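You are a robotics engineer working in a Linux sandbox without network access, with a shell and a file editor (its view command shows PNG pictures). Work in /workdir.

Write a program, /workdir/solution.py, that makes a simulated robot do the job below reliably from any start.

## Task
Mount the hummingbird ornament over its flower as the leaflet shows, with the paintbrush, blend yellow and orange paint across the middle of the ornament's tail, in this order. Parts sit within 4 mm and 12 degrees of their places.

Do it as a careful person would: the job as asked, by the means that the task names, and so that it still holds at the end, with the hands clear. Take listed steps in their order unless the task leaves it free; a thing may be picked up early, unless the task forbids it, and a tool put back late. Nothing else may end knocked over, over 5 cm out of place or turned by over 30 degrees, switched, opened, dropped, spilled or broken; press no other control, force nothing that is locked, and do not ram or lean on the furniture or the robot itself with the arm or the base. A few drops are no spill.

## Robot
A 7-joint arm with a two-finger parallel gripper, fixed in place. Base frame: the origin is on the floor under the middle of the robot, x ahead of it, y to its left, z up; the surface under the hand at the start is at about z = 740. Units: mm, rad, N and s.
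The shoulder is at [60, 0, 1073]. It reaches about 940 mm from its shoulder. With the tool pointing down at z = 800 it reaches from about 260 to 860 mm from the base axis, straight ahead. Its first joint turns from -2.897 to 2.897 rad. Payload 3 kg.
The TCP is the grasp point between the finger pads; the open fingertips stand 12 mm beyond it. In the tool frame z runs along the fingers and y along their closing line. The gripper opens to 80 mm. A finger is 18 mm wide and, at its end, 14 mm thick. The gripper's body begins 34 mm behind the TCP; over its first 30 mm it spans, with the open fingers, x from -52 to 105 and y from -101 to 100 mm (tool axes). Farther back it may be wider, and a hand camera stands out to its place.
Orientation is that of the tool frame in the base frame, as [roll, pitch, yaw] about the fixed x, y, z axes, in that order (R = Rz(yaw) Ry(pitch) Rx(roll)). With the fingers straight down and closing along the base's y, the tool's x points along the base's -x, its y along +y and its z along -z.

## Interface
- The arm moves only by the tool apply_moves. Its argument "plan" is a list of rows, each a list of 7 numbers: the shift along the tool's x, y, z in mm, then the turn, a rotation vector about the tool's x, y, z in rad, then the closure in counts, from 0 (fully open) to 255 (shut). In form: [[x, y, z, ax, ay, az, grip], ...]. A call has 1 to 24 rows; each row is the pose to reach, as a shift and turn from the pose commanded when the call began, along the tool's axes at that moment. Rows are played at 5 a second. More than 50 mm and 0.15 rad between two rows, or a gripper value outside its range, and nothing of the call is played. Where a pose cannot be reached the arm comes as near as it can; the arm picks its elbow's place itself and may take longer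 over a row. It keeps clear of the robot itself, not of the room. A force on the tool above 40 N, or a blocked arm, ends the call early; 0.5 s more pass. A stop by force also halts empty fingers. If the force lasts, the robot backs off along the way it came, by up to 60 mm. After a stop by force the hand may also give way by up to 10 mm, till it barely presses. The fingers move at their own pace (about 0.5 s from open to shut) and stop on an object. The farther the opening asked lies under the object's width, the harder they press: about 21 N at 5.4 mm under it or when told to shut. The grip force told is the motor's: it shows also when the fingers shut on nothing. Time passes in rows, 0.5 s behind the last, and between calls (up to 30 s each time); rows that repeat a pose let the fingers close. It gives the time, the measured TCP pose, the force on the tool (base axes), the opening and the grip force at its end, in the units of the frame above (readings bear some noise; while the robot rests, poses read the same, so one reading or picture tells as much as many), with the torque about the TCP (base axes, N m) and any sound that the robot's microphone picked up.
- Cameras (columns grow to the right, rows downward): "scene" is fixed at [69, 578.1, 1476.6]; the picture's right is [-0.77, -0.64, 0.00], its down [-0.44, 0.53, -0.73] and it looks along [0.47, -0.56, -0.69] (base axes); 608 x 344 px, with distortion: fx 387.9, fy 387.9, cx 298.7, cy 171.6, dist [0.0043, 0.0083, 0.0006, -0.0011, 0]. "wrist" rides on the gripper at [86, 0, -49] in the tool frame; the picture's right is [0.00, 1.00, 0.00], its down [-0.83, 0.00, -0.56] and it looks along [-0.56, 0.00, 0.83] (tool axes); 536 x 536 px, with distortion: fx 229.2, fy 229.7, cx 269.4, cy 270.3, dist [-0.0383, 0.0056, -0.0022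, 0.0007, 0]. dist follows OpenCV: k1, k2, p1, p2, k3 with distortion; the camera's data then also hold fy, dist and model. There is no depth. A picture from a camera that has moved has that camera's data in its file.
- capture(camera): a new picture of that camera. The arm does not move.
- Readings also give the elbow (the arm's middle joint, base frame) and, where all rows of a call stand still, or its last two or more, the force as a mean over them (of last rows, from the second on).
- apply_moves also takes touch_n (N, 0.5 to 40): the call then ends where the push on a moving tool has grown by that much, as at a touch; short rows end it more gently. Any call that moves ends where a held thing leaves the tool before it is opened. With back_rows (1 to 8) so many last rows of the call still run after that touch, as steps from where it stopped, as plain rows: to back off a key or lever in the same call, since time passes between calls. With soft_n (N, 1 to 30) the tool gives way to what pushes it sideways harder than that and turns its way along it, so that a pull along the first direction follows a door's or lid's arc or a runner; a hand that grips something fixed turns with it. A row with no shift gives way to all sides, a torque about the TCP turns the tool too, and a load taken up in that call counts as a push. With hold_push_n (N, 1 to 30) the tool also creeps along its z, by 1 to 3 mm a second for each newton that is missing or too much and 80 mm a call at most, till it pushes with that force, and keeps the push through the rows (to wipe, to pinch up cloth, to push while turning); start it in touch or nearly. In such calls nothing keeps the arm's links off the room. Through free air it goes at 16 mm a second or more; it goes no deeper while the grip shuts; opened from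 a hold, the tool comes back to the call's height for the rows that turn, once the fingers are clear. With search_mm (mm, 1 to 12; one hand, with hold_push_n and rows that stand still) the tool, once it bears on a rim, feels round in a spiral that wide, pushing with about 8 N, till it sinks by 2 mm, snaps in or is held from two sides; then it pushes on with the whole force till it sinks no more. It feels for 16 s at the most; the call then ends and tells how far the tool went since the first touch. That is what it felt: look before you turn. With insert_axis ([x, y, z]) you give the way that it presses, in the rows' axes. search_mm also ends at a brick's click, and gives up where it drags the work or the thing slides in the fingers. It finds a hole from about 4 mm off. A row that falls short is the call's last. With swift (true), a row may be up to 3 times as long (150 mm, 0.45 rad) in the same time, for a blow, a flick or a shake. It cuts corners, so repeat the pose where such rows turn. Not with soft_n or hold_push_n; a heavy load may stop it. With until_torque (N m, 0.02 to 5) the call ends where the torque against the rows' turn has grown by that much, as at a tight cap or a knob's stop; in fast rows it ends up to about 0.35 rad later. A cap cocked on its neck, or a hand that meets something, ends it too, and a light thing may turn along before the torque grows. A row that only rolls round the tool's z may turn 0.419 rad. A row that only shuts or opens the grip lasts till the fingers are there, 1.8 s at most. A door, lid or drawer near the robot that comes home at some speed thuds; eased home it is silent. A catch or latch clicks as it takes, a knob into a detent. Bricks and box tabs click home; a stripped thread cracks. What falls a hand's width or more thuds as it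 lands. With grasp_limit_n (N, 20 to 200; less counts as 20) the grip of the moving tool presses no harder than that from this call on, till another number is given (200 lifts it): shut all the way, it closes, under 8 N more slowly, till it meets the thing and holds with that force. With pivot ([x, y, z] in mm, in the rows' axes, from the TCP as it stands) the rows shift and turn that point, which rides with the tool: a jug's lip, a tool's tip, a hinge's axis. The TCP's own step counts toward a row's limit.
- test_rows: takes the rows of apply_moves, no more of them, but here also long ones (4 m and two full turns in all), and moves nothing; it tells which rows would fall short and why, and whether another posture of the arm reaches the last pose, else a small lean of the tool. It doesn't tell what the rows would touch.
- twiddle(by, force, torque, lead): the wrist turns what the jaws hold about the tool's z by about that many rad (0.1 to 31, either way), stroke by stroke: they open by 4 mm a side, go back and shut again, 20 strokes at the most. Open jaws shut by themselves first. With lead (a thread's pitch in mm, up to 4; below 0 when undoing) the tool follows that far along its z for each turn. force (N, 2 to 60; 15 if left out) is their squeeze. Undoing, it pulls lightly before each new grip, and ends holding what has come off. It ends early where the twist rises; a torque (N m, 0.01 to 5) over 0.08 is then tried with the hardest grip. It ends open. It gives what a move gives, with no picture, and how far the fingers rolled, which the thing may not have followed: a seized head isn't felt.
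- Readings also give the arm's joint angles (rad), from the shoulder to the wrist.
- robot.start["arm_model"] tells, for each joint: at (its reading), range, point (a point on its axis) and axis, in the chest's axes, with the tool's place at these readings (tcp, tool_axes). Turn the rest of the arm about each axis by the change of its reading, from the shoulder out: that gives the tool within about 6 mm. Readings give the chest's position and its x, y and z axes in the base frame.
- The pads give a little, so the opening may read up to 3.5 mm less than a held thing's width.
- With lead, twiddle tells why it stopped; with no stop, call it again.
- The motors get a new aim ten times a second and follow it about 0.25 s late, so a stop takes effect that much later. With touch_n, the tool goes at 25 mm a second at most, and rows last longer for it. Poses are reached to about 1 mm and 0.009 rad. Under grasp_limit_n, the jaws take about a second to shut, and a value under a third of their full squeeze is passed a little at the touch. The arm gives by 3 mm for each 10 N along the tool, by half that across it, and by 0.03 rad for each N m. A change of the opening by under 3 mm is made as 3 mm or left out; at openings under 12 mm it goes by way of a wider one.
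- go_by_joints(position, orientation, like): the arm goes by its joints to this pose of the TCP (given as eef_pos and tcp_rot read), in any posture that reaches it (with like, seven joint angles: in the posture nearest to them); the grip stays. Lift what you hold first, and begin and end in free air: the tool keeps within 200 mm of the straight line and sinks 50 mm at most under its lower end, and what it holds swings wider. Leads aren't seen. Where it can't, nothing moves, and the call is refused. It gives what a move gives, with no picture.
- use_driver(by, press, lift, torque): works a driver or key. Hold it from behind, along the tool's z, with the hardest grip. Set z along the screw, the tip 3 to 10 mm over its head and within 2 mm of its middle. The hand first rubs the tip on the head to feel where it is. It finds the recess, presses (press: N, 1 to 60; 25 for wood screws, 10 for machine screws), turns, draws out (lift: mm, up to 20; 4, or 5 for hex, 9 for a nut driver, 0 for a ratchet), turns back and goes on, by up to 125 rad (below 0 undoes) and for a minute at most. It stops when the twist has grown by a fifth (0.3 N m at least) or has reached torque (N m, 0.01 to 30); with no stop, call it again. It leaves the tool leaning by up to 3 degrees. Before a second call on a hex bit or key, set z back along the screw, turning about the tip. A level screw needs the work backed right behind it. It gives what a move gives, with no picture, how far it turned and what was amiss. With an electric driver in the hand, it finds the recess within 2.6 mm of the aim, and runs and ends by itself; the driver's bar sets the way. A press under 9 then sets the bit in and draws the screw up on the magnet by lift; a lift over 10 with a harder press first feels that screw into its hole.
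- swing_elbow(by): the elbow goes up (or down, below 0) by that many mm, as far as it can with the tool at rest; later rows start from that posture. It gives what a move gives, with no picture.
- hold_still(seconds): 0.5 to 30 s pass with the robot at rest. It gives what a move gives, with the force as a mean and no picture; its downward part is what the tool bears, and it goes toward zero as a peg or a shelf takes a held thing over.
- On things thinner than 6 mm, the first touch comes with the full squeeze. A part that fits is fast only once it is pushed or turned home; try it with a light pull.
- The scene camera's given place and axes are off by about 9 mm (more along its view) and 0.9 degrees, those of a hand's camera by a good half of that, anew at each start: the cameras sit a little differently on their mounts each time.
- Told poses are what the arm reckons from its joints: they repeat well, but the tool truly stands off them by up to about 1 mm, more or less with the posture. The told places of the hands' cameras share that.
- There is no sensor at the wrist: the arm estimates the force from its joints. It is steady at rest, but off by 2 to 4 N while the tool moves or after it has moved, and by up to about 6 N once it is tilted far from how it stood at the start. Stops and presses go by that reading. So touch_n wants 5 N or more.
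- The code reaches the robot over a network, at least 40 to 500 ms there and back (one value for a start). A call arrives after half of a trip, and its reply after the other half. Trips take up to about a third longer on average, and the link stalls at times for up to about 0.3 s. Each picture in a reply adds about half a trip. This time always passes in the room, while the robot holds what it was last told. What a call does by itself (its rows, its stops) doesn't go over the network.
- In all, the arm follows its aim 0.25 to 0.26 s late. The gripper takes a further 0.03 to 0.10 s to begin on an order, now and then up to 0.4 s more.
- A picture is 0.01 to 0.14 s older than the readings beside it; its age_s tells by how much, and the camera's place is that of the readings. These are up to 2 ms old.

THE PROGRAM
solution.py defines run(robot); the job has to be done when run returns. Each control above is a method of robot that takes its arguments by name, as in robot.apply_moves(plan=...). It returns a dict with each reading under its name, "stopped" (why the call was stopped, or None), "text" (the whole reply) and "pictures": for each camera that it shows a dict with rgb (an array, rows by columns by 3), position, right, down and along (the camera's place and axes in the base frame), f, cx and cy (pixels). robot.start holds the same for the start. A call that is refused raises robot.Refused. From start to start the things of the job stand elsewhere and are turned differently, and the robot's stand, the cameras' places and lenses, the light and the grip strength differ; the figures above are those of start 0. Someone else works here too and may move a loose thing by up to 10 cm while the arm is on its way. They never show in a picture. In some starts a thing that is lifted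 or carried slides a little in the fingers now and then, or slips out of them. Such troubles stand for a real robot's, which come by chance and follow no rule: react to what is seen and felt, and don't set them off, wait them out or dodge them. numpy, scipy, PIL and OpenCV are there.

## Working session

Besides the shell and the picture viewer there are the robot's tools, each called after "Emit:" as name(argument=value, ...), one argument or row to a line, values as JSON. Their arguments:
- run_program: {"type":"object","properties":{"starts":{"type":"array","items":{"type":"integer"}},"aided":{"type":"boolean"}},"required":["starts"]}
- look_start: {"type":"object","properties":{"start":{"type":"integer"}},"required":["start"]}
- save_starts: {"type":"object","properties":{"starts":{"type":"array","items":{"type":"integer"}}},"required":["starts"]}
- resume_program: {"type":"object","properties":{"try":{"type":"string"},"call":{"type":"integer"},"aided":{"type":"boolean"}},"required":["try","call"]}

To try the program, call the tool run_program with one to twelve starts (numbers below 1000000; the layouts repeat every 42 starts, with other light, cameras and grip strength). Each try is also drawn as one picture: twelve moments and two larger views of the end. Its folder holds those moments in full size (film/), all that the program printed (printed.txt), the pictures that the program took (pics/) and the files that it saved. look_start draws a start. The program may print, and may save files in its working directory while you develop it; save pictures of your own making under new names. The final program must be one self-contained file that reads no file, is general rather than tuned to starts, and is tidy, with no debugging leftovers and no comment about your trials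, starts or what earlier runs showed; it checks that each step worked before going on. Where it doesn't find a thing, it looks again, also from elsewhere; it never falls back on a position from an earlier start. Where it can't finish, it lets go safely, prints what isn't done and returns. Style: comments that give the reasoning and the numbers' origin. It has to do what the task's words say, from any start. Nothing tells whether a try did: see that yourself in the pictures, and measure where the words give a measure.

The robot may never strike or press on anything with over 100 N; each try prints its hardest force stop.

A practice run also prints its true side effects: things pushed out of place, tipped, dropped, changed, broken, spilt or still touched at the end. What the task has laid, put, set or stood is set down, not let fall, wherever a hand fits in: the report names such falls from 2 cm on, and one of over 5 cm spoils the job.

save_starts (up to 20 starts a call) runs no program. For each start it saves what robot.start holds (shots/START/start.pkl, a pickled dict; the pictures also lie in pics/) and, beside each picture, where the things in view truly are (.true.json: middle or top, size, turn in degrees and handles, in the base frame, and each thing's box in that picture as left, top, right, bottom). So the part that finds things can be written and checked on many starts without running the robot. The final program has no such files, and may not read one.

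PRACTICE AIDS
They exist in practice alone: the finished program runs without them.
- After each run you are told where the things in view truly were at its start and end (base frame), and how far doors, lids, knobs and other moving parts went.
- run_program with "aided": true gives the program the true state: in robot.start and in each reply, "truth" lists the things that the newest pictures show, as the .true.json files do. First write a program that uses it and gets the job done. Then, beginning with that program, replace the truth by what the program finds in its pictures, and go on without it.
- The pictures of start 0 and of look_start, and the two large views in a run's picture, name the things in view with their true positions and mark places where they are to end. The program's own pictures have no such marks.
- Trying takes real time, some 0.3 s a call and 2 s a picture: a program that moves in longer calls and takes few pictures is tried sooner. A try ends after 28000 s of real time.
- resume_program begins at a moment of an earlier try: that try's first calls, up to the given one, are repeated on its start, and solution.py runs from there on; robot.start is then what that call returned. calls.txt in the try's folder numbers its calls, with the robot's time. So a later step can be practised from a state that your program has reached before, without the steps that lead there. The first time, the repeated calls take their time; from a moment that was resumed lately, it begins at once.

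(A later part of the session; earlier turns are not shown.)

```bash
cd /workdir && ls && ls src dev runs && wc -l src/*.py && cat src/10_geom.py src/20_room.py
```

```text
dev
pics
runs
shots
solution.py
src
start0
dev:
a.png
b.png
b1.py
b2.py
birdfit.pkl
c1.py
c2.py
cal.pkl
carve.npy
col.py
e1.py
e2.py
e3.py
e4.py
e5.py
h1.py
ld.py
logger.py
mont.py
s1.py
t1.py
tr.py
v0.py
xarm.py
xlib.py

runs:
002_start1
005_start4
006_start0
007_start4
008_start17
008_start20
008_start21
009_start13
009_start24
009_start3

src:
10_geom.py
20_room.py
30_vision.py
40_shapes.py
50_colour.py
60_arm.py
  146 src/10_geom.py
  122 src/20_room.py
  227 src/30_vision.py
   50 src/40_shapes.py
   79 src/50_colour.py
   97 src/60_arm.py
  721 total
import math

import cv2
import numpy as np
from scipy.optimize import least_squares
from scipy.spatial import ConvexHull
from scipy.spatial.transform import Rotation

# Lengths are in mm, angles in rad, and a pose is a 4 x 4 matrix in the base frame.
DEG = math.pi / 180
TABLE = 740.0
X, Y, Z = np.eye(3)


class Setback(Exception):
    """A step did not work out; the caller may look again and retry."""


# ---------------------------------------------------------------------------------------------
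# Geometry
# ---------------------------------------------------------------------------------------------

def unit(v):
    v = np.asarray(v, float)
    return v / np.maximum(np.linalg.norm(v, axis=-1, keepdims=True), 1e-12)


def pose(p=(0, 0, 0), rotation=None):
    T = np.eye(4)
    T[:3, 3] = p
    if rotation is not None:
        T[:3, :3] = rotation
    return T


def shift(x=0.0, y=0.0, z=0.0):
    return pose((x, y, z))


def turn(vector):
    return pose(rotation=cv2.Rodrigues(np.asarray(vector, float))[0])


def inverse(T):
    return pose(-T[:3, :3].T @ T[:3, 3], T[:3, :3].T)


def apply(T, points):
    return np.asarray(points, float) @ T[:3, :3].T + T[:3, 3]


def rotvec(T):
    return Rotation.from_matrix(T[:3, :3]).as_rotvec()


def difference(A, B):
    """Distance and angle between two poses."""
    return np.linalg.norm(A[:3, 3] - B[:3, 3]), np.linalg.norm(rotvec(inverse(A) @ B))


def between(A, B, share):
    T = A @ turn(share * rotvec(inverse(A) @ B))
    T[:3, 3] = A[:3, 3] + share * (B[:3, 3] - A[:3, 3])
    return T


def line(A, B, step, turn_step=0.1):
    """Poses from A (left out) to B, at most a step apart."""
    distance, angle = difference(A, B)
    n = max(1, math.ceil(distance / step), math.ceil(angle / turn_step))
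    return [between(A, B, k / n) for k in range(1, n + 1)]


def heading(v):
    return math.atan2(v[1], v[0])


def wrap(angle):
    return (angle + math.pi) % (2 * math.pi) - math.pi


def frame(p, z_axis, y_axis):
    """The pose at p with this z axis and a y axis as near as possible to the given one."""
    z = unit(z_axis)
    x = unit(np.cross(y_axis, z))
    return pose(p, np.c_[x, np.cross(z, x), z])


# Fingers straight down, camera on the side of the base's -x.
DOWN = pose(rotation=np.diag([-1.0, 1.0, -1.0]))


# ---------------------------------------------------------------------------------------------
# Kinematics. The link lengths are those of robot.start["arm_model"], turned back to zero
# readings. The third joint is held at zero, which is the elbow-up posture.
# ---------------------------------------------------------------------------------------------

SHOULDER = np.array([60.0, 0.0, 1073.0])
UPPER, FORE, ELBOW_OFFSET, WRIST_OFFSET, WRIST_TO_TCP = 316.0, 384.0, 82.5, 88.0, 207.0
# Inside the joints' ranges, and clear of the stretched elbow (0.467) and straight wrist (0).
JOINT_LOW = np.array([-2.6, -1.0, -1.0, 0.55, -2.4, 0.22, -3.55])
JOINT_HIGH = np.array([2.6, 1.65, 1.0, 2.92, 2.4, 3.0, 1.98])


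def forward(q):
    T = pose(SHOULDER) @ turn(q[0] * Z) @ turn(q[1] * Y) @ turn(q[2] * Z)
    T = T @ shift(ELBOW_OFFSET, 0, UPPER) @ turn(q[3] * Y) @ shift(-ELBOW_OFFSET, 0, FORE)
    T = T @ turn(q[4] * Z) @ turn(q[5] * Y) @ shift(-WRIST_OFFSET, 0, WRIST_TO_TCP)
    return T @ turn(q[6] * Z)


def posture(T):
    """Joint angles, elbow and wrist centre for a tool pose; None if it is out of reach.

    The wrist centre stands off the tool's axis towards the forearm, and the forearm's
    direction follows from the wrist centre, so the two are iterated."""
    upper, fore = math.hypot(UPPER, ELBOW_OFFSET), math.hypot(FORE, ELBOW_OFFSET)
    upper_kink, fore_kink = math.atan2(ELBOW_OFFSET, UPPER), math.atan2(ELBOW_OFFSET, FORE)
    z = T[:3, 2]
    hub = T[:3, 3] - WRIST_TO_TCP * z - SHOULDER
    side = -unit(hub - (hub @ z) * z)
    for _ in range(20):
        wrist = hub + WRIST_OFFSET * side
        reach, q1 = np.linalg.norm(wrist), heading(wrist)
        cosine = (reach ** 2 - upper ** 2 - fore ** 2) / (2 * upper * fore)
        bend = math.acos(max(-1.0, min(1.0, cosine)))
        lean = (math.acos(wrist[2] / reach)
                - math.atan2(fore * math.sin(bend), upper + fore * math.cos(bend)))
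        q2, q4 = lean - upper_kink, bend + upper_kink + fore_kink
        out = np.array([math.cos(q1), math.sin(q1), 0.0])
        forearm = math.sin(q2 + q4) * out + math.cos(q2 + q4) * Z
        change = -unit(forearm - (forearm @ z) * z) - side
        if change @ change < 1e-8:
            break
        side = unit(side + 0.8 * change)
    else:
        return None
    across = np.array([-out[1], out[0], 0.0])
    q5 = math.atan2(z @ across, z @ (math.cos(q2 + q4) * out - math.sin(q2 + q4) * Z))
    q6 = math.acos(max(-1.0, min(1.0, forearm @ z)))
    middle = (JOINT_LOW[6] + JOINT_HIGH[6]) / 2
    q7 = middle + wrap(math.atan2(-side @ T[:3, 1], side @ T[:3, 0]) - middle)
    q = np.array([q1, q2, 0.0, q4, q5, q6, q7])
    if (q < JOINT_LOW).any() or (q > JOINT_HIGH).any():
        return None
    return q, SHOULDER + upper * (math.sin(lean) * out + math.cos(lean) * Z), SHOULDER + wrist


# ---------------------------------------------------------------------------------------------
# Keeping clear. Things are clouds of surface points, the hand is a set of boxes in the tool
# frame (low and high corner, from its outline in the scene camera), the arm a few capsules.
# ---------------------------------------------------------------------------------------------

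HAND_BOXES = [[(-23, -102, -108), (23, 102, -34)],     # body
              [(-53, -17, -80), (-23, 17, -38)],       # block on its back
              [(23, -8, -95), (72, 8, -62)],           # camera stalk
              [(70, -15, -76), (106, 15, -44)],        # camera
              [(-46, -90, -150), (46, 100, -100)]]     # last link with its lug and cable
CORNER_BITS = np.array([[i, j, k] for i in (0, 1) for j in (0, 1) for k in (0, 1)])


def finger_boxes(gap):
    boxes = []
    for low, high in [((-9, gap / 2, -8), (9, gap / 2 + 14, 12)),
                      ((-11, gap / 2 + 1, -34), (11, gap / 2 + 25, -8))]:
        boxes += [[low, high], [(low[0], -high[1], low[2]), (high[0], -low[1], high[2])]]
    return boxes


def box_distance(boxes, points):
    """Least distance of the points from the boxes; below zero where one is inside."""
    if not len(points):
        return 100.0
    boxes = np.asarray(boxes, float)
    out = np.maximum(boxes[:, None, 0] - points, points - boxes[:, None, 1])
    return (np.linalg.norm(np.maximum(out, 0), axis=2) + np.minimum(out.max(2), 0)).min()


def height_of(boxes, T):
    """Height of the boxes' lowest corner over the table."""
    boxes = np.asarray(boxes, float)
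    corners = boxes[:, :1] + CORNER_BITS * (boxes[:, 1:] - boxes[:, :1])
    return apply(T, corners)[..., 2].min() - TABLE


def capsule_distance(a, b, radius, points):
    distance = min(a[2], b[2]) - TABLE
    if len(points):
        share = np.clip((points - a) @ (b - a) / ((b - a) @ (b - a)), 0, 1)
        distance = min(distance, np.linalg.norm(points - a - share[:, None] * (b - a), axis=1).min())
    return distance - radius


def clearance(T, gap, points, load=None, table_under_fingers=True):
    """The least room around hand, arm and load; -inf where the pose is out of reach.

    load is the held thing's (shape, pose in the tool frame)."""
    found = posture(T)
    if found is None:
        return -math.inf
    _, elbow, wrist = found
    local = apply(inverse(T), points)
    local = local[(np.abs(local - (25, 0, -30)) < (140, 150, 170)).all(1)]
    fingers = finger_boxes(gap)
    room = [box_distance(HAND_BOXES + fingers, local),
            height_of(HAND_BOXES + (fingers if table_under_fingers else []), T)]
    if load is not None:
        shape, grip = load
        room += [box_distance(shape.boxes, apply(inverse(grip), local)),
                 apply(T @ grip, shape.corners)[:, 2].min() - TABLE]
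    hub = T[:3, 3] - WRIST_TO_TCP * T[:3, 2]
    # The forearm's shell passes the wrist on one side, up to 130 mm from its centre.
    aside = 72 * unit(np.cross(T[:3, 2], wrist - hub))
    high = points[points[:, 2] > min(hub[2], wrist[2]) - 170]
    for a, b, radius in [(hub + 60 * T[:3, 2], hub - 45 * T[:3, 2], 50),
                         (wrist - aside, wrist + aside, 58), (wrist, elbow, 70),
                         (wrist - aside, elbow, 55), (wrist + aside, elbow, 55)]:
        room.append(capsule_distance(a, b, radius, high))
    return min(room)


def joint_path(start, goal):
    """Tool poses along the straight way between two postures, a row's length apart."""
    poses, last = [], forward(start)
    for share in np.linspace(0, 1, 2 + int(40 * np.abs(goal - start).max())):
        T = forward(start + share * (goal - start))
        distance, angle = difference(last, T)
        if distance > 24 or angle > 0.09:
            poses.append(T)
            last = T
    return poses + [forward(goal)]


def find_route(start, start_joints, goal, room):
    """Poses that lead from start to goal with room(pose) to spare all the way; None if none do.

    The way is up, across and down, as low as it may be. Where that is blocked, as by the
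    leaflet, it goes by a pose drawn in towards the robot."""
    def ramp(T, height):
        top = shift(z=max(0.0, height - T[2, 3])) @ T
        poses = line(T, top, 20) if top[2, 3] > T[2, 3] else []
        least = min(room(T), 12) - 2.5
        return (top, poses) if room(top) >= 18 and all(room(P) >= least for P in poses) else (None, [])

    if posture(start) is None:
        # Just outside the limits kept here: rise first, then start from the posture as it is.
        start_top = shift(z=40) @ start
        first = posture(start_top)
        lead = line(start, start_top, 20)
        if first is not None:
            rest = find_route(start_top, first[0], goal, room)
            return None if rest is None else lead + rest
        inner = np.clip(start_joints * (1, 1, 0, 1, 1, 1, 1) + np.eye(7)[0] * start_joints[2],
                        JOINT_LOW + 0.1, JOINT_HIGH - 0.1)
        rest = find_route(shift(z=40) @ forward(inner), inner, goal, room)
        return None if rest is None else lead + line(start_top, shift(z=40) @ forward(inner), 20) + rest
    for drawn_in in (False, True):
        for height in (0, 830, 870, 910, 950, 1000, 1060):
            (a, up), (b, down) = ramp(start, height), ramp(goal, height)
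            if a is None or b is None:
                continue
            stops = [posture(a)[0], posture(b)[0]]
            if drawn_in:
                stops[1:1] = [np.array([q[0], 0, 0, 2.0, 0, 1.14, q[6]]) for q in stops]
            across = [T for p, q in zip(stops, stops[1:]) for T in joint_path(p, q)]
            if all(room(T) >= 18 for T in across):
                return up + across + down[-2::-1] + ([goal] if down else [])
    return None
```

```bash
cd /workdir && cat src/30_vision.py src/40_shapes.py src/50_colour.py
```

```text
# ---------------------------------------------------------------------------------------------
# Pictures
# ---------------------------------------------------------------------------------------------

class Mount:
    """Where a camera is said to sit on the hand, and how it truly stands off that place."""

    def __init__(self, told):
        self.told = told
        self.error = np.eye(4)
        self.calibrated = False
        self.table_colour = None


def told_camera(picture):
    axes = np.c_[picture["right"], picture["down"], picture["along"]]
    return pose(picture["position"], Rotation.from_matrix(axes).as_matrix())


class View:
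    """One picture with its camera. gap is the fingers' opening; None for the fixed camera."""

    def __init__(self, picture, mount, gap=None):
        self.rgb = np.asarray(picture["rgb"])
        self.image = cv2.GaussianBlur(self.rgb.astype(np.float32), (0, 0), 0.6)
        self.told, self.mount, self.gap = told_camera(picture), mount, gap
        self.focal = np.array([picture["f"], picture.get("fy", picture["f"])])
        self.centre = np.array([picture["cx"], picture["cy"]])
        self.dist = np.array(picture.get("dist", np.zeros(5)), float)
        self.maps = {}

    @property
    def camera(self):
        return self.told @ self.mount.error

    @property
    def tool(self):
        """The tool's pose; the camera's told place is steadier than the eef_pos reading."""
        return self.told @ inverse(self.mount.told)

    def project(self, points, camera=None):
        local = apply(inverse(self.camera if camera is None else camera), points)
        flat = np.clip(local[..., :2] / np.maximum(local[..., 2:], 1.0), -1.9, 1.9)
        x, y = flat[..., 0], flat[..., 1]
        k1, k2, p1, p2, k3 = self.dist
        r = x * x + y * y
        radial = 1 + r * (k1 + r * (k2 + r * k3))
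        return np.stack([x * radial + 2 * p1 * x * y + p2 * (r + 2 * x * x),
                         y * radial + p1 * (r + 2 * y * y) + 2 * p2 * x * y],
                        -1) * self.focal + self.centre

    def rays(self, pixels):
        K = np.array([[self.focal[0], 0, self.centre[0]], [0, self.focal[1], self.centre[1]], Z])
        flat = cv2.undistortPoints(np.asarray(pixels, float).reshape(-1, 1, 2), K, self.dist)[:, 0]
        return unit(np.c_[flat, np.ones(len(flat))] @ self.camera[:3, :3].T)

    def on_plane(self, pixels, z):
        rays, origin = self.rays(pixels), self.camera[:3, 3]
        return origin + rays * ((z - origin[2]) / np.minimum(rays[:, 2], -1e-3))[:, None]

    def silhouette(self, pieces, T):
        mask = np.zeros(self.rgb.shape[:2], np.uint8)
        for piece in pieces:
            hull = cv2.convexHull(np.round(16 * self.project(apply(T, piece))).astype(np.int32))
            cv2.fillConvexPoly(mask, hull, 1, shift=4)
        return mask

    def unhidden(self):
        """1 where the picture shows the room rather than the hand."""
        key = ("unhidden", self.mount.calibrated)
        if key not in self.maps:
            hidden = np.zeros(self.rgb.shape[:2], np.uint8)
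            if self.gap is not None:
                boxes = np.array(finger_boxes(self.gap), float)
                corners = boxes[:, :1] + CORNER_BITS * (boxes[:, 1:] - boxes[:, :1])
                hidden = self.silhouette(corners, self.tool)
                hidden[int(self.project(apply(self.tool, (20, 0, -32)))[1]):] = 1
                # An uncalibrated camera may be 10 mm off, 25 px at the fingers' distance.
                width = 5 if self.mount.calibrated else 51
                hidden = cv2.dilate(hidden, np.ones((width, width), np.uint8))
            hidden[:3] = hidden[-3:] = hidden[:, :3] = hidden[:, -3:] = 1
            self.maps[key] = 1.0 - hidden.astype(np.float32)
        return self.maps[key]


def sample(image, pixels, method=cv2.INTER_LINEAR):
    """The image's values at pixels of any shape (..., 2); zero outside."""
    flat = np.asarray(pixels, np.float32).reshape(-1, 2)
    padded = np.resize(flat, (len(flat) // 1024 + 1, 1024, 2))      # remap wants a 2-D grid
    values = cv2.remap(image, padded, None, method).reshape((-1,) + image.shape[2:])
    return values[:len(flat)].reshape(np.shape(pixels)[:-1] + image.shape[2:])


# ---------------------------------------------------------------------------------------------
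# Fitting shapes to pictures. A shape is a union of convex pieces, so its outline in a picture
# is made of the pieces' convex hulls; marks are flat openings in its top faces.
# ---------------------------------------------------------------------------------------------

def rim(pixels, points, spacing):
    """Points along the convex hull of a projected piece, with the outward normals there."""
    order = cv2.convexHull(pixels.astype(np.float32), returnPoints=False)[:, 0]
    after = np.roll(order, -1)
    edges = pixels[after] - pixels[order]
    lengths = np.linalg.norm(edges, axis=1) + 1e-9
    ends = np.cumsum(lengths)
    along = np.arange(spacing / 2, ends[-1], spacing)
    k = np.searchsorted(ends, along)
    share = (1 - (ends[k] - along) / lengths[k])[:, None]
    normals = unit(np.c_[edges[:, 1], -edges[:, 0]])
    return (points[order[k]] * (1 - share) + points[after[k]] * share, normals[k],
            (normals, (normals * pixels[order]).sum(1)))


def outline(view, shape, T, hidden_by=(), spacing=2.0):
    """Visible outline points (in the shape's frame) and their normals in the picture.

    hidden_by lists (shape, pose) of things that stand in front."""
    rims = [rim(view.project(apply(T, piece)), piece, spacing) for piece in shape.pieces]
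    owner = np.concatenate([np.full(len(r[0]), k) for k, r in enumerate(rims)])
    points, normals = np.vstack([r[0] for r in rims]), np.vstack([r[1] for r in rims])
    outside = view.project(apply(T, points)) + 1.5 * normals
    keep = np.ones(len(points), bool)
    for k, (_, _, (sides, offsets)) in enumerate(rims):
        keep &= (owner == k) | ((outside @ sides.T - offsets).max(1) > 0)
    points, normals = points[keep], normals[keep]
    eye = apply(inverse(T), view.camera[:3, 3])
    for mark in shape.marks:
        if unit(eye - mark.mean(0))[2] > 0.35:
            more, more_normals, _ = rim(view.project(apply(T, mark)), mark, spacing / 2)
            points, normals = np.vstack([points, more]), np.vstack([normals, more_normals])
    free = view.unhidden()
    for other, other_pose in hidden_by:
        free = free * (1 - cv2.dilate(view.silhouette(other.pieces, other_pose), np.ones((7, 7))))
    keep = sample(free, view.project(apply(T, points))) > 0.99
    return points[keep], normals[keep]


def find_edges(view, pixels, normals, reach):
    """How far along each normal the strongest nearby colour step lies, and whether there is one."""
    steps = np.arange(-reach - 1, reach + 1.01, 0.25)
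    lines = pixels[:, None] + steps[:, None] * normals[:, None]
    across = (normals[:, ::-1] * (1, -1))[:, None]
    profile = sum(sample(view.image, lines + k * across, cv2.INTER_CUBIC) for k in (-0.8, 0, 0.8)) / 3
    slope = np.linalg.norm(profile[:, 4:] - profile[:, :-4], axis=2)
    steps = steps[2:-2]
    peaks = (slope[:, 2:-2] >= slope[:, 1:-3]) & (slope[:, 2:-2] > slope[:, 3:-1])
    nearness = np.exp(-0.5 * (steps[2:-2] / (0.8 * reach)) ** 2)
    best = 2 + np.argmax(np.sqrt(slope[:, 2:-2]) * peaks * nearness, axis=1)
    rows = np.arange(len(pixels))
    left, top, right = (slope[rows, best + k] for k in (-2, 0, 2))
    vertex = np.clip(0.5 * (left - right) / np.minimum(left - 2 * top + right, -1e-6), -1, 1)
    # Grain alone gives slopes of up to about 3 grey levels a pixel.
    return steps[best] + 0.5 * vertex, peaks[rows, best - 2] & (top > 4)


def twist(x):
    return shift(*x[:3]) @ turn(x[3:6])


def adjust(sightings, place, spread, reaches, x=None):
    """Gauss-Newton fit of parameters to the edges seen, held to zero by their spread.

    sightings lists (view, shape, hidden_by); place(x) gives each one's shape and camera pose.
    Returns the parameters and the share of the outline that has an edge within a pixel."""
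    spread = np.asarray(spread, float)
    free = np.flatnonzero(spread)
    x = np.zeros(len(spread)) if x is None else np.array(x, float)
    support = 0.0
    for reach in reaches:
        marks, count = [], 0
        for (view, shape, hidden_by), (T, camera) in zip(sightings, place(x)):
            points, normals = outline(view, shape, T, hidden_by)
            pixels = view.project(apply(T, points), camera)
            offsets, found = find_edges(view, pixels, normals, reach)
            marks.append((view, points[found], normals[found], ((pixels * normals).sum(1) + offsets)[found]))
            count += len(points)
        if sum(len(m[1]) for m in marks) < 12:
            return x, 0.0

        def misfit(x):
            return np.concatenate([(view.project(apply(T, points), camera) * normals).sum(1) - seen
                                   for (view, points, normals, seen), (T, camera) in zip(marks, place(x))])

        residual = misfit(x)
        jacobian = np.stack([(misfit(x + 1e-4 * np.eye(len(x))[k]) - residual) / 1e-4 for k in free], 1)
        step = np.zeros(len(free))
        for _ in range(6):
            # Cauchy weights. Neighbouring points share their errors, so each counts as 1.5 px.
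            weight = 1 / (1 + ((residual + jacobian @ step) / (0.25 * reach)) ** 2) / 1.5 ** 2
            step = -np.linalg.solve((jacobian.T * weight) @ jacobian + np.diag(spread[free] ** -2),
                                    (jacobian.T * weight) @ residual + x[free] / spread[free] ** 2)
        x[free] += step
        support = np.sum(np.abs(residual + jacobian @ step) < 1.0) / count
    return x, support


def fit(views, shape, T, spread, about=None, hidden_by=(), reaches=(5, 4, 3, 2, 2)):
    """Refines a pose. spread: how far it may shift along and turn about the axes of `about`
    (by default the base's axes at the shape's origin); zero holds that freedom fixed."""
    about = pose(T[:3, 3]) if about is None else about
    local = inverse(about) @ T

    def place(x):
        return [(about @ twist(x) @ local, view.camera) for view in views]

    x, support = adjust([(view, shape, hidden_by) for view in views], place, spread, reaches)
    return about @ twist(x) @ local, support


def calibrate(views, shape, T):
    """Fits the hand camera's true place, together with a known shape standing on the table.

    Each view also gets a small freedom of its own, for the arm's posture-dependent error."""
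    mount = views[0].mount
    spread = [6, 6, 10, DEG, DEG, DEG] + [20, 20, 0.4, 0, 0, 0.2]
    spread += [0.3, 0.3, 0.3, 0.08 * DEG, 0.08 * DEG, 0.08 * DEG] * len(views)
    before = mount.error

    def place(x):
        return [(T @ twist(x[6:12]), view.told @ before @ twist(x) @ twist(x[12 + 6 * k:]))
                for k, view in enumerate(views)]

    x, support = adjust([(view, shape, ()) for view in views], place, spread, (12, 9, 6, 4, 3, 2, 2))
    mount.error = before @ twist(x)
    return T @ twist(x[6:12]), support


# ---------------------------------------------------------------------------------------------
# The things' shapes, measured from close pictures of the hand camera. Each has its origin in
# the middle of its foot.
# ---------------------------------------------------------------------------------------------

def square(x, y, half_x, half_y, z):
    return np.array([(x + i * half_x, y + j * half_y, z) for i, j in [(1, 1), (-1, 1), (-1, -1), (1, -1)]], float)


def box(half_x, half_y, low, high, x=0.0):
    return np.vstack([square(x, 0, half_x, half_y, low), square(x, 0, half_x, half_y, high)])


def rings(*sections):
    """A solid of revolution about z from (height, radius) pairs."""
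    angles = np.arange(24) * math.pi / 12
    return np.vstack([np.c_[r * np.cos(angles), r * np.sin(angles), np.full(24, z)] for z, r in sections])


def balls(*spheres):
    """Points on spheres (x, y, z, radius), whose convex hull is a rounded solid."""
    k = np.arange(90) + 0.5
    z = 1 - 2 * k / len(k)
    ball = np.c_[np.sqrt(1 - z * z) * np.cos(2.39996 * k), np.sqrt(1 - z * z) * np.sin(2.39996 * k), z]
    return np.vstack([np.add(s[:3], s[3] * ball) for s in spheres])


class Shape:
    def __init__(self, pieces, marks=(), spacing=5.0):
        self.pieces = [piece[ConvexHull(piece).vertices] for piece in pieces]
        self.marks = marks
        self.corners = np.vstack(self.pieces)
        self.boxes = np.array([(piece.min(0), piece.max(0)) for piece in self.pieces])
        cloud = [self.corners]
        for piece in self.pieces:
            for triangle in piece[ConvexHull(piece).simplices]:
                n = math.ceil(np.linalg.norm(triangle - np.roll(triangle, 1, 0), axis=1).max() / spacing * 1.5)
                i, j = np.triu_indices(n + 1)
                cloud.append(np.c_[i, j - i, n - j] @ triangle / n)
        cloud = np.vstack(cloud)
        self.cloud = cloud[np.unique(np.round(cloud / spacing), axis=0, return_index=True)[1]]
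        self.middle = (self.corners.min(0) + self.corners.max(0)) / 2


PLINTH_TOP = 20.0
POST_HOLE, STEM_HOLE = (-35.0, 5.0), (31.0, -8.0)
PLINTH = Shape([box(80, 45, 0, PLINTH_TOP)],
               [square(*POST_HOLE, 7.4, 7.4, PLINTH_TOP), square(*STEM_HOLE, 4.45, 4.45, PLINTH_TOP)], 8)


# ---------------------------------------------------------------------------------------------
# Colours. A colour is (log red/green, log blue/green) less the same for the blue table top in
# that picture, which takes out exposure and colour cast. The class limits were read off
# pictures of the things.
# ---------------------------------------------------------------------------------------------

def chroma(view):
    """Per pixel: redness, blueness and log brightness, each relative to the table's."""
    if "chroma" not in view.maps:
        red, green, blue = np.moveaxis(np.log(np.maximum(view.image, 0) + 6), 2, 0)
        colour = np.dstack([red - green, blue - green, green])
        if view.mount.table_colour is None:
            # The first picture looks straight at the table, which fills most of its middle.
            view.mount.table_colour = np.median(colour[100:320, 130:400], axis=(0, 1))
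        reference = view.mount.table_colour
        table = (np.linalg.norm((colour - reference)[..., :2], axis=2) < 0.08) & (view.unhidden() > 0)
        if table.sum() > 5000:
            reference = np.median(colour[table], axis=0)
        view.maps["chroma"] = (colour - reference).astype(np.float32)
    return np.moveaxis(view.maps["chroma"], 2, 0)


def above(value, limit, softness=0.06):
    return np.clip((value - limit) / (2 * softness) + 0.5, 0, 1)


def near(a, b, centre, radius):
    return above(radius, np.hypot(a - centre[0], b - centre[1]), 0.3 * radius)


COLOURS = {
    "table": lambda a, b, v: near(a, 0.7 * b, (-0.01, 0), 0.09),
    "slate": lambda a, b, v: near(a, b, (0.145, -0.06), 0.075),
    "dish": lambda a, b, v: near(a, b, (0.16, -0.17), 0.09),
    "paper": lambda a, b, v: near(a, b, (0.24, -0.2), 0.11) * above(v, 0.0, 0.15),
    "pine": lambda a, b, v: near(a, b, (0.38, -0.5), 0.2),
    "oak": lambda a, b, v: near(a, b, (0.58, -0.48), 0.22),
    "green": lambda a, b, v: above(-b, 0.35, 0.12) * above(0.08, a),
    "red": lambda a, b, v: above(a, 0.55, 0.15) * above(b, -0.55, 0.1),
    "blue": lambda a, b, v: above(b, 0.17) * above(0.0, a),
    "yellow": lambda a, b, v: above(-b, 0.85, 0.15) * above(a, 0.2) * above(0.62, a),
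    "orange": lambda a, b, v: above(-b, 0.6, 0.1) * above(a, 0.66),
    "thing": lambda a, b, v: above(np.hypot(a, 0.8 * b), 0.13, 0.05),
}


def colour_map(view, name):
    """How well each pixel fits a colour class, from 0 to 1."""
    if name not in view.maps:
        view.maps[name] = COLOURS[name](*chroma(view)).astype(np.float32)
    return view.maps[name]


def seen_as(views, name, points):
    """The mean fit to a colour class at these points, and the weight of the views behind it."""
    total = weight = 0
    for view in views:
        pixels = view.project(points)
        # Near views are sharper, and count more.
        w = sample(view.unhidden(), pixels) * (400 / np.linalg.norm(points - view.camera[:3, 3], axis=-1)) ** 4
        total, weight = total + w * sample(colour_map(view, name), pixels), weight + w
    return total / (weight + 1e-3), weight


def survey_targets(views):
    """Places for overview pictures, (point, azimuth, tilt), over table that the views show.

    There has to be table to either side of the hand too, as a wall may stand at its edge."""
    patch = np.array([(r, t, 0) for r in range(-150, 51, 20) for t in range(-30, 31, 20)])
    targets = []
    for radius, tilt, step in [(450, 10 * DEG, 30), (760, 25 * DEG, 20)]:
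        for azimuth in np.arange(-120, 121, step) * DEG:
            place = shift(SHOULDER[0], 0, TABLE) @ turn(azimuth * Z) @ shift(radius)
            sides = [seen_as(views, "table", apply(place, patch + (0, t, 0)))[0].mean() for t in (-130, 130)]
            if min(sides) > 0.25:
                targets.append((place[:3, 3], azimuth, tilt))
    return targets
```

```bash
cd /workdir && cat src/60_arm.py dev/ld.py dev/logger.py dev/e5.py dev/tr.py dev/mont.py
```

```text
# ---------------------------------------------------------------------------------------------
# The arm
# ---------------------------------------------------------------------------------------------

class Arm:
    """Moves are given as poses in the base frame and sent as rows from the measured pose."""

    def __init__(self, robot):
        self.robot = robot
        self.reading = robot.start
        self.closure = 0
        self.mount_samples = []
        self.mount = Mount(inverse(self.pose) @ told_camera(robot.start["pictures"]["wrist"]))

    @property
    def pose(self):
        return pose(self.reading["eef_pos"], Rotation.from_euler("xyz", self.reading["tcp_rot"]).as_matrix())

    @property
    def joints(self):
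        return np.array(self.reading["joint angles"], float)

    @property
    def gap(self):
        return float(self.reading["finger_gap"])

    @property
    def force(self):
        return np.array(self.reading["contact_force"], float)

    def play(self, poses, origin=None, **options):
        """Plays the poses, one a row. False if a touch, a force or the arm's reach ended it.

        origin is the present pose where a picture has told it better than the readings do."""
        for first in range(0, len(poses), 24):
            here = inverse(self.pose if origin is None else origin if first == 0 else poses[first - 1])
            rows = [[*map(float, (here @ T)[:3, 3]), *map(float, rotvec(here @ T)), self.closure]
                    for T in poses[first:first + 24]]
            self.reading = self.robot.apply_moves(plan=rows, **options)
            if self.reading["stopped"] or "out of reach" in self.reading["text"]:
                return False
        return True

    def slide(self, goal, step=20.0, origin=None, **options):
        return self.play(line(self.pose if origin is None else origin, goal, step), origin, **options)

    def set_gap(self, gap, **options):
        self.closure = int(round(255 * (1 - min(max(gap, 0), 80) / 80)))
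        self.play([self.pose], **options)

    def go(self, goal, room):
        route = find_route(self.pose, self.joints, goal, room)
        if route is None:
            raise Setback("no free way for the arm")
        if not self.play(route):
            raise Setback("the arm was stopped on its way")
        self.keep_elbow_up(room)

    def keep_elbow_up(self, room):
        """The arm's own choice of elbow drifts; bring it back to the posture planned with."""
        found = posture(self.pose)
        if found is not None and np.linalg.norm(found[1] - self.reading["elbow"]) > 70 and room(self.pose) > 15:
            try:
                self.reading = self.robot.go_by_joints(
                    position=self.reading["eef_pos"], orientation=self.reading["tcp_rot"],
                    like=found[0].tolist())
            except self.robot.Refused:
                pass

    def look(self):
        picture = self.robot.capture(camera="wrist")["pictures"]["wrist"]
        if not self.mount.calibrated:
            # eef_pos is noisy by some tenths of a mm, so the told mount is averaged.
            self.mount_samples.append(inverse(self.pose) @ told_camera(picture))
            samples = np.array(self.mount_samples)
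            self.mount.told = pose(samples[:, :3, 3].mean(0),
                                   Rotation.from_matrix(samples[:, :3, :3]).mean().as_matrix())
        return View(picture, self.mount, self.gap)

    def aimed_at(self, target, distance, azimuth, tilt):
        """The tool pose whose camera sees the target along a line tilted towards the azimuth."""
        T = turn(azimuth * Z) @ turn((math.acos(self.mount.told[2, 2]) - tilt) * Y) @ DOWN
        T[:3, 3] = np.asarray(target) - apply(T @ self.mount.told, (0, 0, distance))
        return T

    def effort(self, T):
        """A cost for going to a pose: joint travel, and nearness to the ends of the ranges."""
        q = posture(T)[0]
        return 0.15 * np.abs(q - self.joints).max() + strain(q)


def strain(q):
    """Grows from zero as a posture nears a joint's end, the stretched elbow or a straight wrist."""
    margin = np.minimum(q - JOINT_LOW, JOINT_HIGH - q)
    return float(np.sum(np.maximum(0, 1 - margin / 0.35) ** 2) + 0.2 * max(0.0, abs(q[4]) - 0.8))
import sys,pickle,glob,re,time,json
sys.path.insert(0,'/workdir/dev')
from mont import mont
for f in sorted(glob.glob('/workdir/src/[1-8]*.py')): exec(compile(open(f).read(),f,'exec'))
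np.set_printoptions(precision=2,suppress=True,linewidth=170)
def tcp(last): return pose(last['eef_pos'],Rotation.from_euler('xyz',last['tcp_rot']).as_matrix())
def loadlog(path):
    L=pickle.load(open(path+'/log.pkl','rb'))
    m=Mount(pose((86,0,-49),Rotation.from_euler('xyz',[-34.2,0,90],degrees=True).as_matrix()))
    V=[]
    for l in L:
        v=View(l['pic'],m,l['last']['finger_gap']); v.tag=l['tag']; v.truth=l.get('truth'); v.last=l['last']; V.append(v)
    return V
def truthof(V,name):
    for v in V:
        for t in v.truth or []:
            if t['name']==name: return t
def tpose(t): return shift(t['centre'][0],t['centre'][1],t['foot_top_z'][0])@turn(t['yaw']*DEG*Z)
def draw(v,items,c=None,r=90,s=3,txt=''):
    if c is None: c=v.project(apply(items[0][1],items[0][0].middle))
    x0,y0=int(c[0]-r),int(c[1]-r)
    im=cv2.warpAffine(np.ascontiguousarray(v.rgb[...,::-1]),np.float32([[s,0,-x0*s],[0,s,-y0*s]]),(int(2*r*s),)*2,flags=cv2.INTER_CUBIC)
    for k,(sh,T) in enumerate(items):
        p,n=outline(v,sh,T,spacing=2.5)
        for u in v.project(apply(T,p)): cv2.circle(im,(int(round((u[0]-x0)*s*8)),int(round((u[1]-y0)*s*8))),6,[(255,0,255),(0,255,255),(255,255,0),(0,0,255)][k%4],-1,cv2.LINE_AA,3)
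    im=np.ascontiguousarray(im[::-1,::-1]); cv2.putText(im,txt,(4,16),0,0.5,(0,0,255),1,cv2.LINE_AA)
    return im

import pickle
LOG=[]; TAG=['']
_look=Arm.look
def _logged(self):
    cap=self.robot.capture; got=[]
    class R:
        def __getattr__(s,k): return getattr(rob,k)
        def capture(s,**kw): r=cap(**kw); got.append(r); return r
    rob=self.robot; self.robot=R(); v=_look(self); self.robot=rob
    LOG.append(dict(tag=TAG[0],pic=got[0]['pictures']['wrist'],last={k:x for k,x in self.reading.items() if k!='pictures'},truth=got[0].get('truth')))
    return v
Arm.look=_logged
def boxpts(t,step=8):
    s=np.array(t['size'])
    if t['name']=='leaflet':
        P=np.array([[u,-96.5+135*v,-132+265*v] for u in np.linspace(-210,210,30) for v in np.linspace(0,1,25)])
    elif 'bird' in t['name']:
        P=np.array([[60*math.cos(a),60*math.sin(a),z-t['centre'][2]] for a in np.arange(0,6.3,0.3) for z in (750,775,800)]+[[0,0,822-t['centre'][2]]])
    else:
        P=np.array(np.meshgrid(*[np.linspace(-k/2,k/2,int(k/step)+2) for k in s])).reshape(3,-1).T
    return apply(shift(*t['centre'])@turn(t['yaw']*DEG*Z),P)
def run(robot):
    try: collect(robot)
    finally: pickle.dump(LOG,open('log.pkl','wb'))
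def collect(robot):
    arm=Arm(robot); none=np.zeros((0,3)); room=lambda T: clearance(T,80,none)
    p=arm.pose[:3,3]; az=heading(p-SHOULDER); TAG[0]='survey'
    arm.go(arm.aimed_at((SHOULDER[0]+470*math.cos(az),470*math.sin(az),TABLE),480,az,10*DEG),room)
    views=[arm.look()]; done=[]
    while True:
        todo=[t for t in survey_targets(views) if not any(np.allclose(t[0],d) for d in done)]
        if not todo: break
        t=min(todo,key=lambda t:np.linalg.norm(t[0]-arm.pose[:3,3])); done.append(t[0])
        arm.go(arm.aimed_at(t[0],420,t[1],t[2]),room); views.append(arm.look())
    tr={(t['name'],round(t['centre'][0]/30),round(t['centre'][1]/30)):t for l in [robot.start]+LOG for t in l['truth']}
    P=np.vstack([boxpts(t) for t in tr.values()]); room=lambda T: clearance(T,80,P); T={t['name']:t for t in tr.values()}
    print(len(views),len(tr))
    def view(tag,c,d,azs,tilt):
        out=heading(np.array(c)-SHOULDER); C=[]
        for a in range(-180,180,15):
            for t in (0,15,30,45,60,75):
                for dd in (0,40,90):
                    V=arm.aimed_at(c,d+dd,out+a*DEG,t*DEG)
                    if posture(V) is not None: C.append((abs(wrap((a-azs)*DEG))+abs(t-tilt)/40+dd/80+strain(posture(V)[0]),V))
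        C.sort(key=lambda c:c[0])
        for _,V in C:
            if room(V)>20:
                try: arm.go(V,room)
                except Setback as e: print(tag,e); continue
                TAG[0]=tag; arm.look(); return
    c=np.add(T['slate plinth']['centre'],[0,0,10])
    for d,a,t in [(150,-90,15),(140,0,0),(150,0,45),(150,90,15),(150,150,15)]: view('plinth',c,d,a,t)
    for n,tag,dz in(('clay leaf','leaf',0),('clay flower','flower',5),('hummingbird ornament','bird',10),('oak post','post',20),('paintbrush','brush',0),('paint dish','dish',0)):
        c=np.add(T[n]['centre'],[0,0,dz])
        for d,a,t in ([(170,0,0),(160,70,45),(160,-70,45)] if tag=='bird' else [(150,0,0),(140,0,45)] if tag!='dish' else [(170,0,15)]): view(tag,c,d,a,t)
    print(np.round(arm.joints,2))
import json,pickle,numpy as np,sys
from scipy.spatial.transform import Rotation as Ro
def things(i):
    out=[]
    for c in ('scene','wrist'):
        for t in json.load(open(f'shots/{i}/pics/000_{c}.true.json'))['things']:
            if not any(o['name']==t['name'] and o['centre']==t['centre'] for o in out): out.append(t)
    return out
if __name__=='__main__':
  for i in range(44):
    d=pickle.load(open(f'shots/{i}/start.pkl','rb'))
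    R=Ro.from_euler('xyz',d['tcp_rot']).as_matrix()
    w=d['pictures']['wrist']
    s=f"{i:2d} tcp{np.round(d['eef_pos']).astype(int).tolist()} yaw{d['tcp_rot'][2]:.2f} cam{np.round(R.T@(w['position']-np.array(d['eef_pos']))).astype(int).tolist()} al{np.round(R.T@w['along'],2).tolist()} f{w['f']:.0f} sh{d['chest position'][2]:.0f} {w['rgb'].shape[:2]}"
    print(s)
import sys, cv2, numpy as np
def mont(files, out, cols, scale=1.0):
    ims=[cv2.imread(f) if isinstance(f,str) else f for f in files]
    ims=[cv2.resize(i,None,fx=scale,fy=scale,interpolation=cv2.INTER_CUBIC if scale>1 else cv2.INTER_AREA) for i in ims]
    h=max(i.shape[0] for i in ims); w=max(i.shape[1] for i in ims)
    rows=(len(ims)+cols-1)//cols
    M=np.zeros((rows*h,cols*w,3),np.uint8)
    for k,i in enumerate(ims):
        M[k//cols*h:k//cols*h+i.shape[0],k%cols*w:k%cols*w+i.shape[1]]=i
    cv2.imwrite(out,M)
if __name__=='__main__':
    mont(sys.argv[4:],sys.argv[1],int(sys.argv[2]),float(sys.argv[3]))
```

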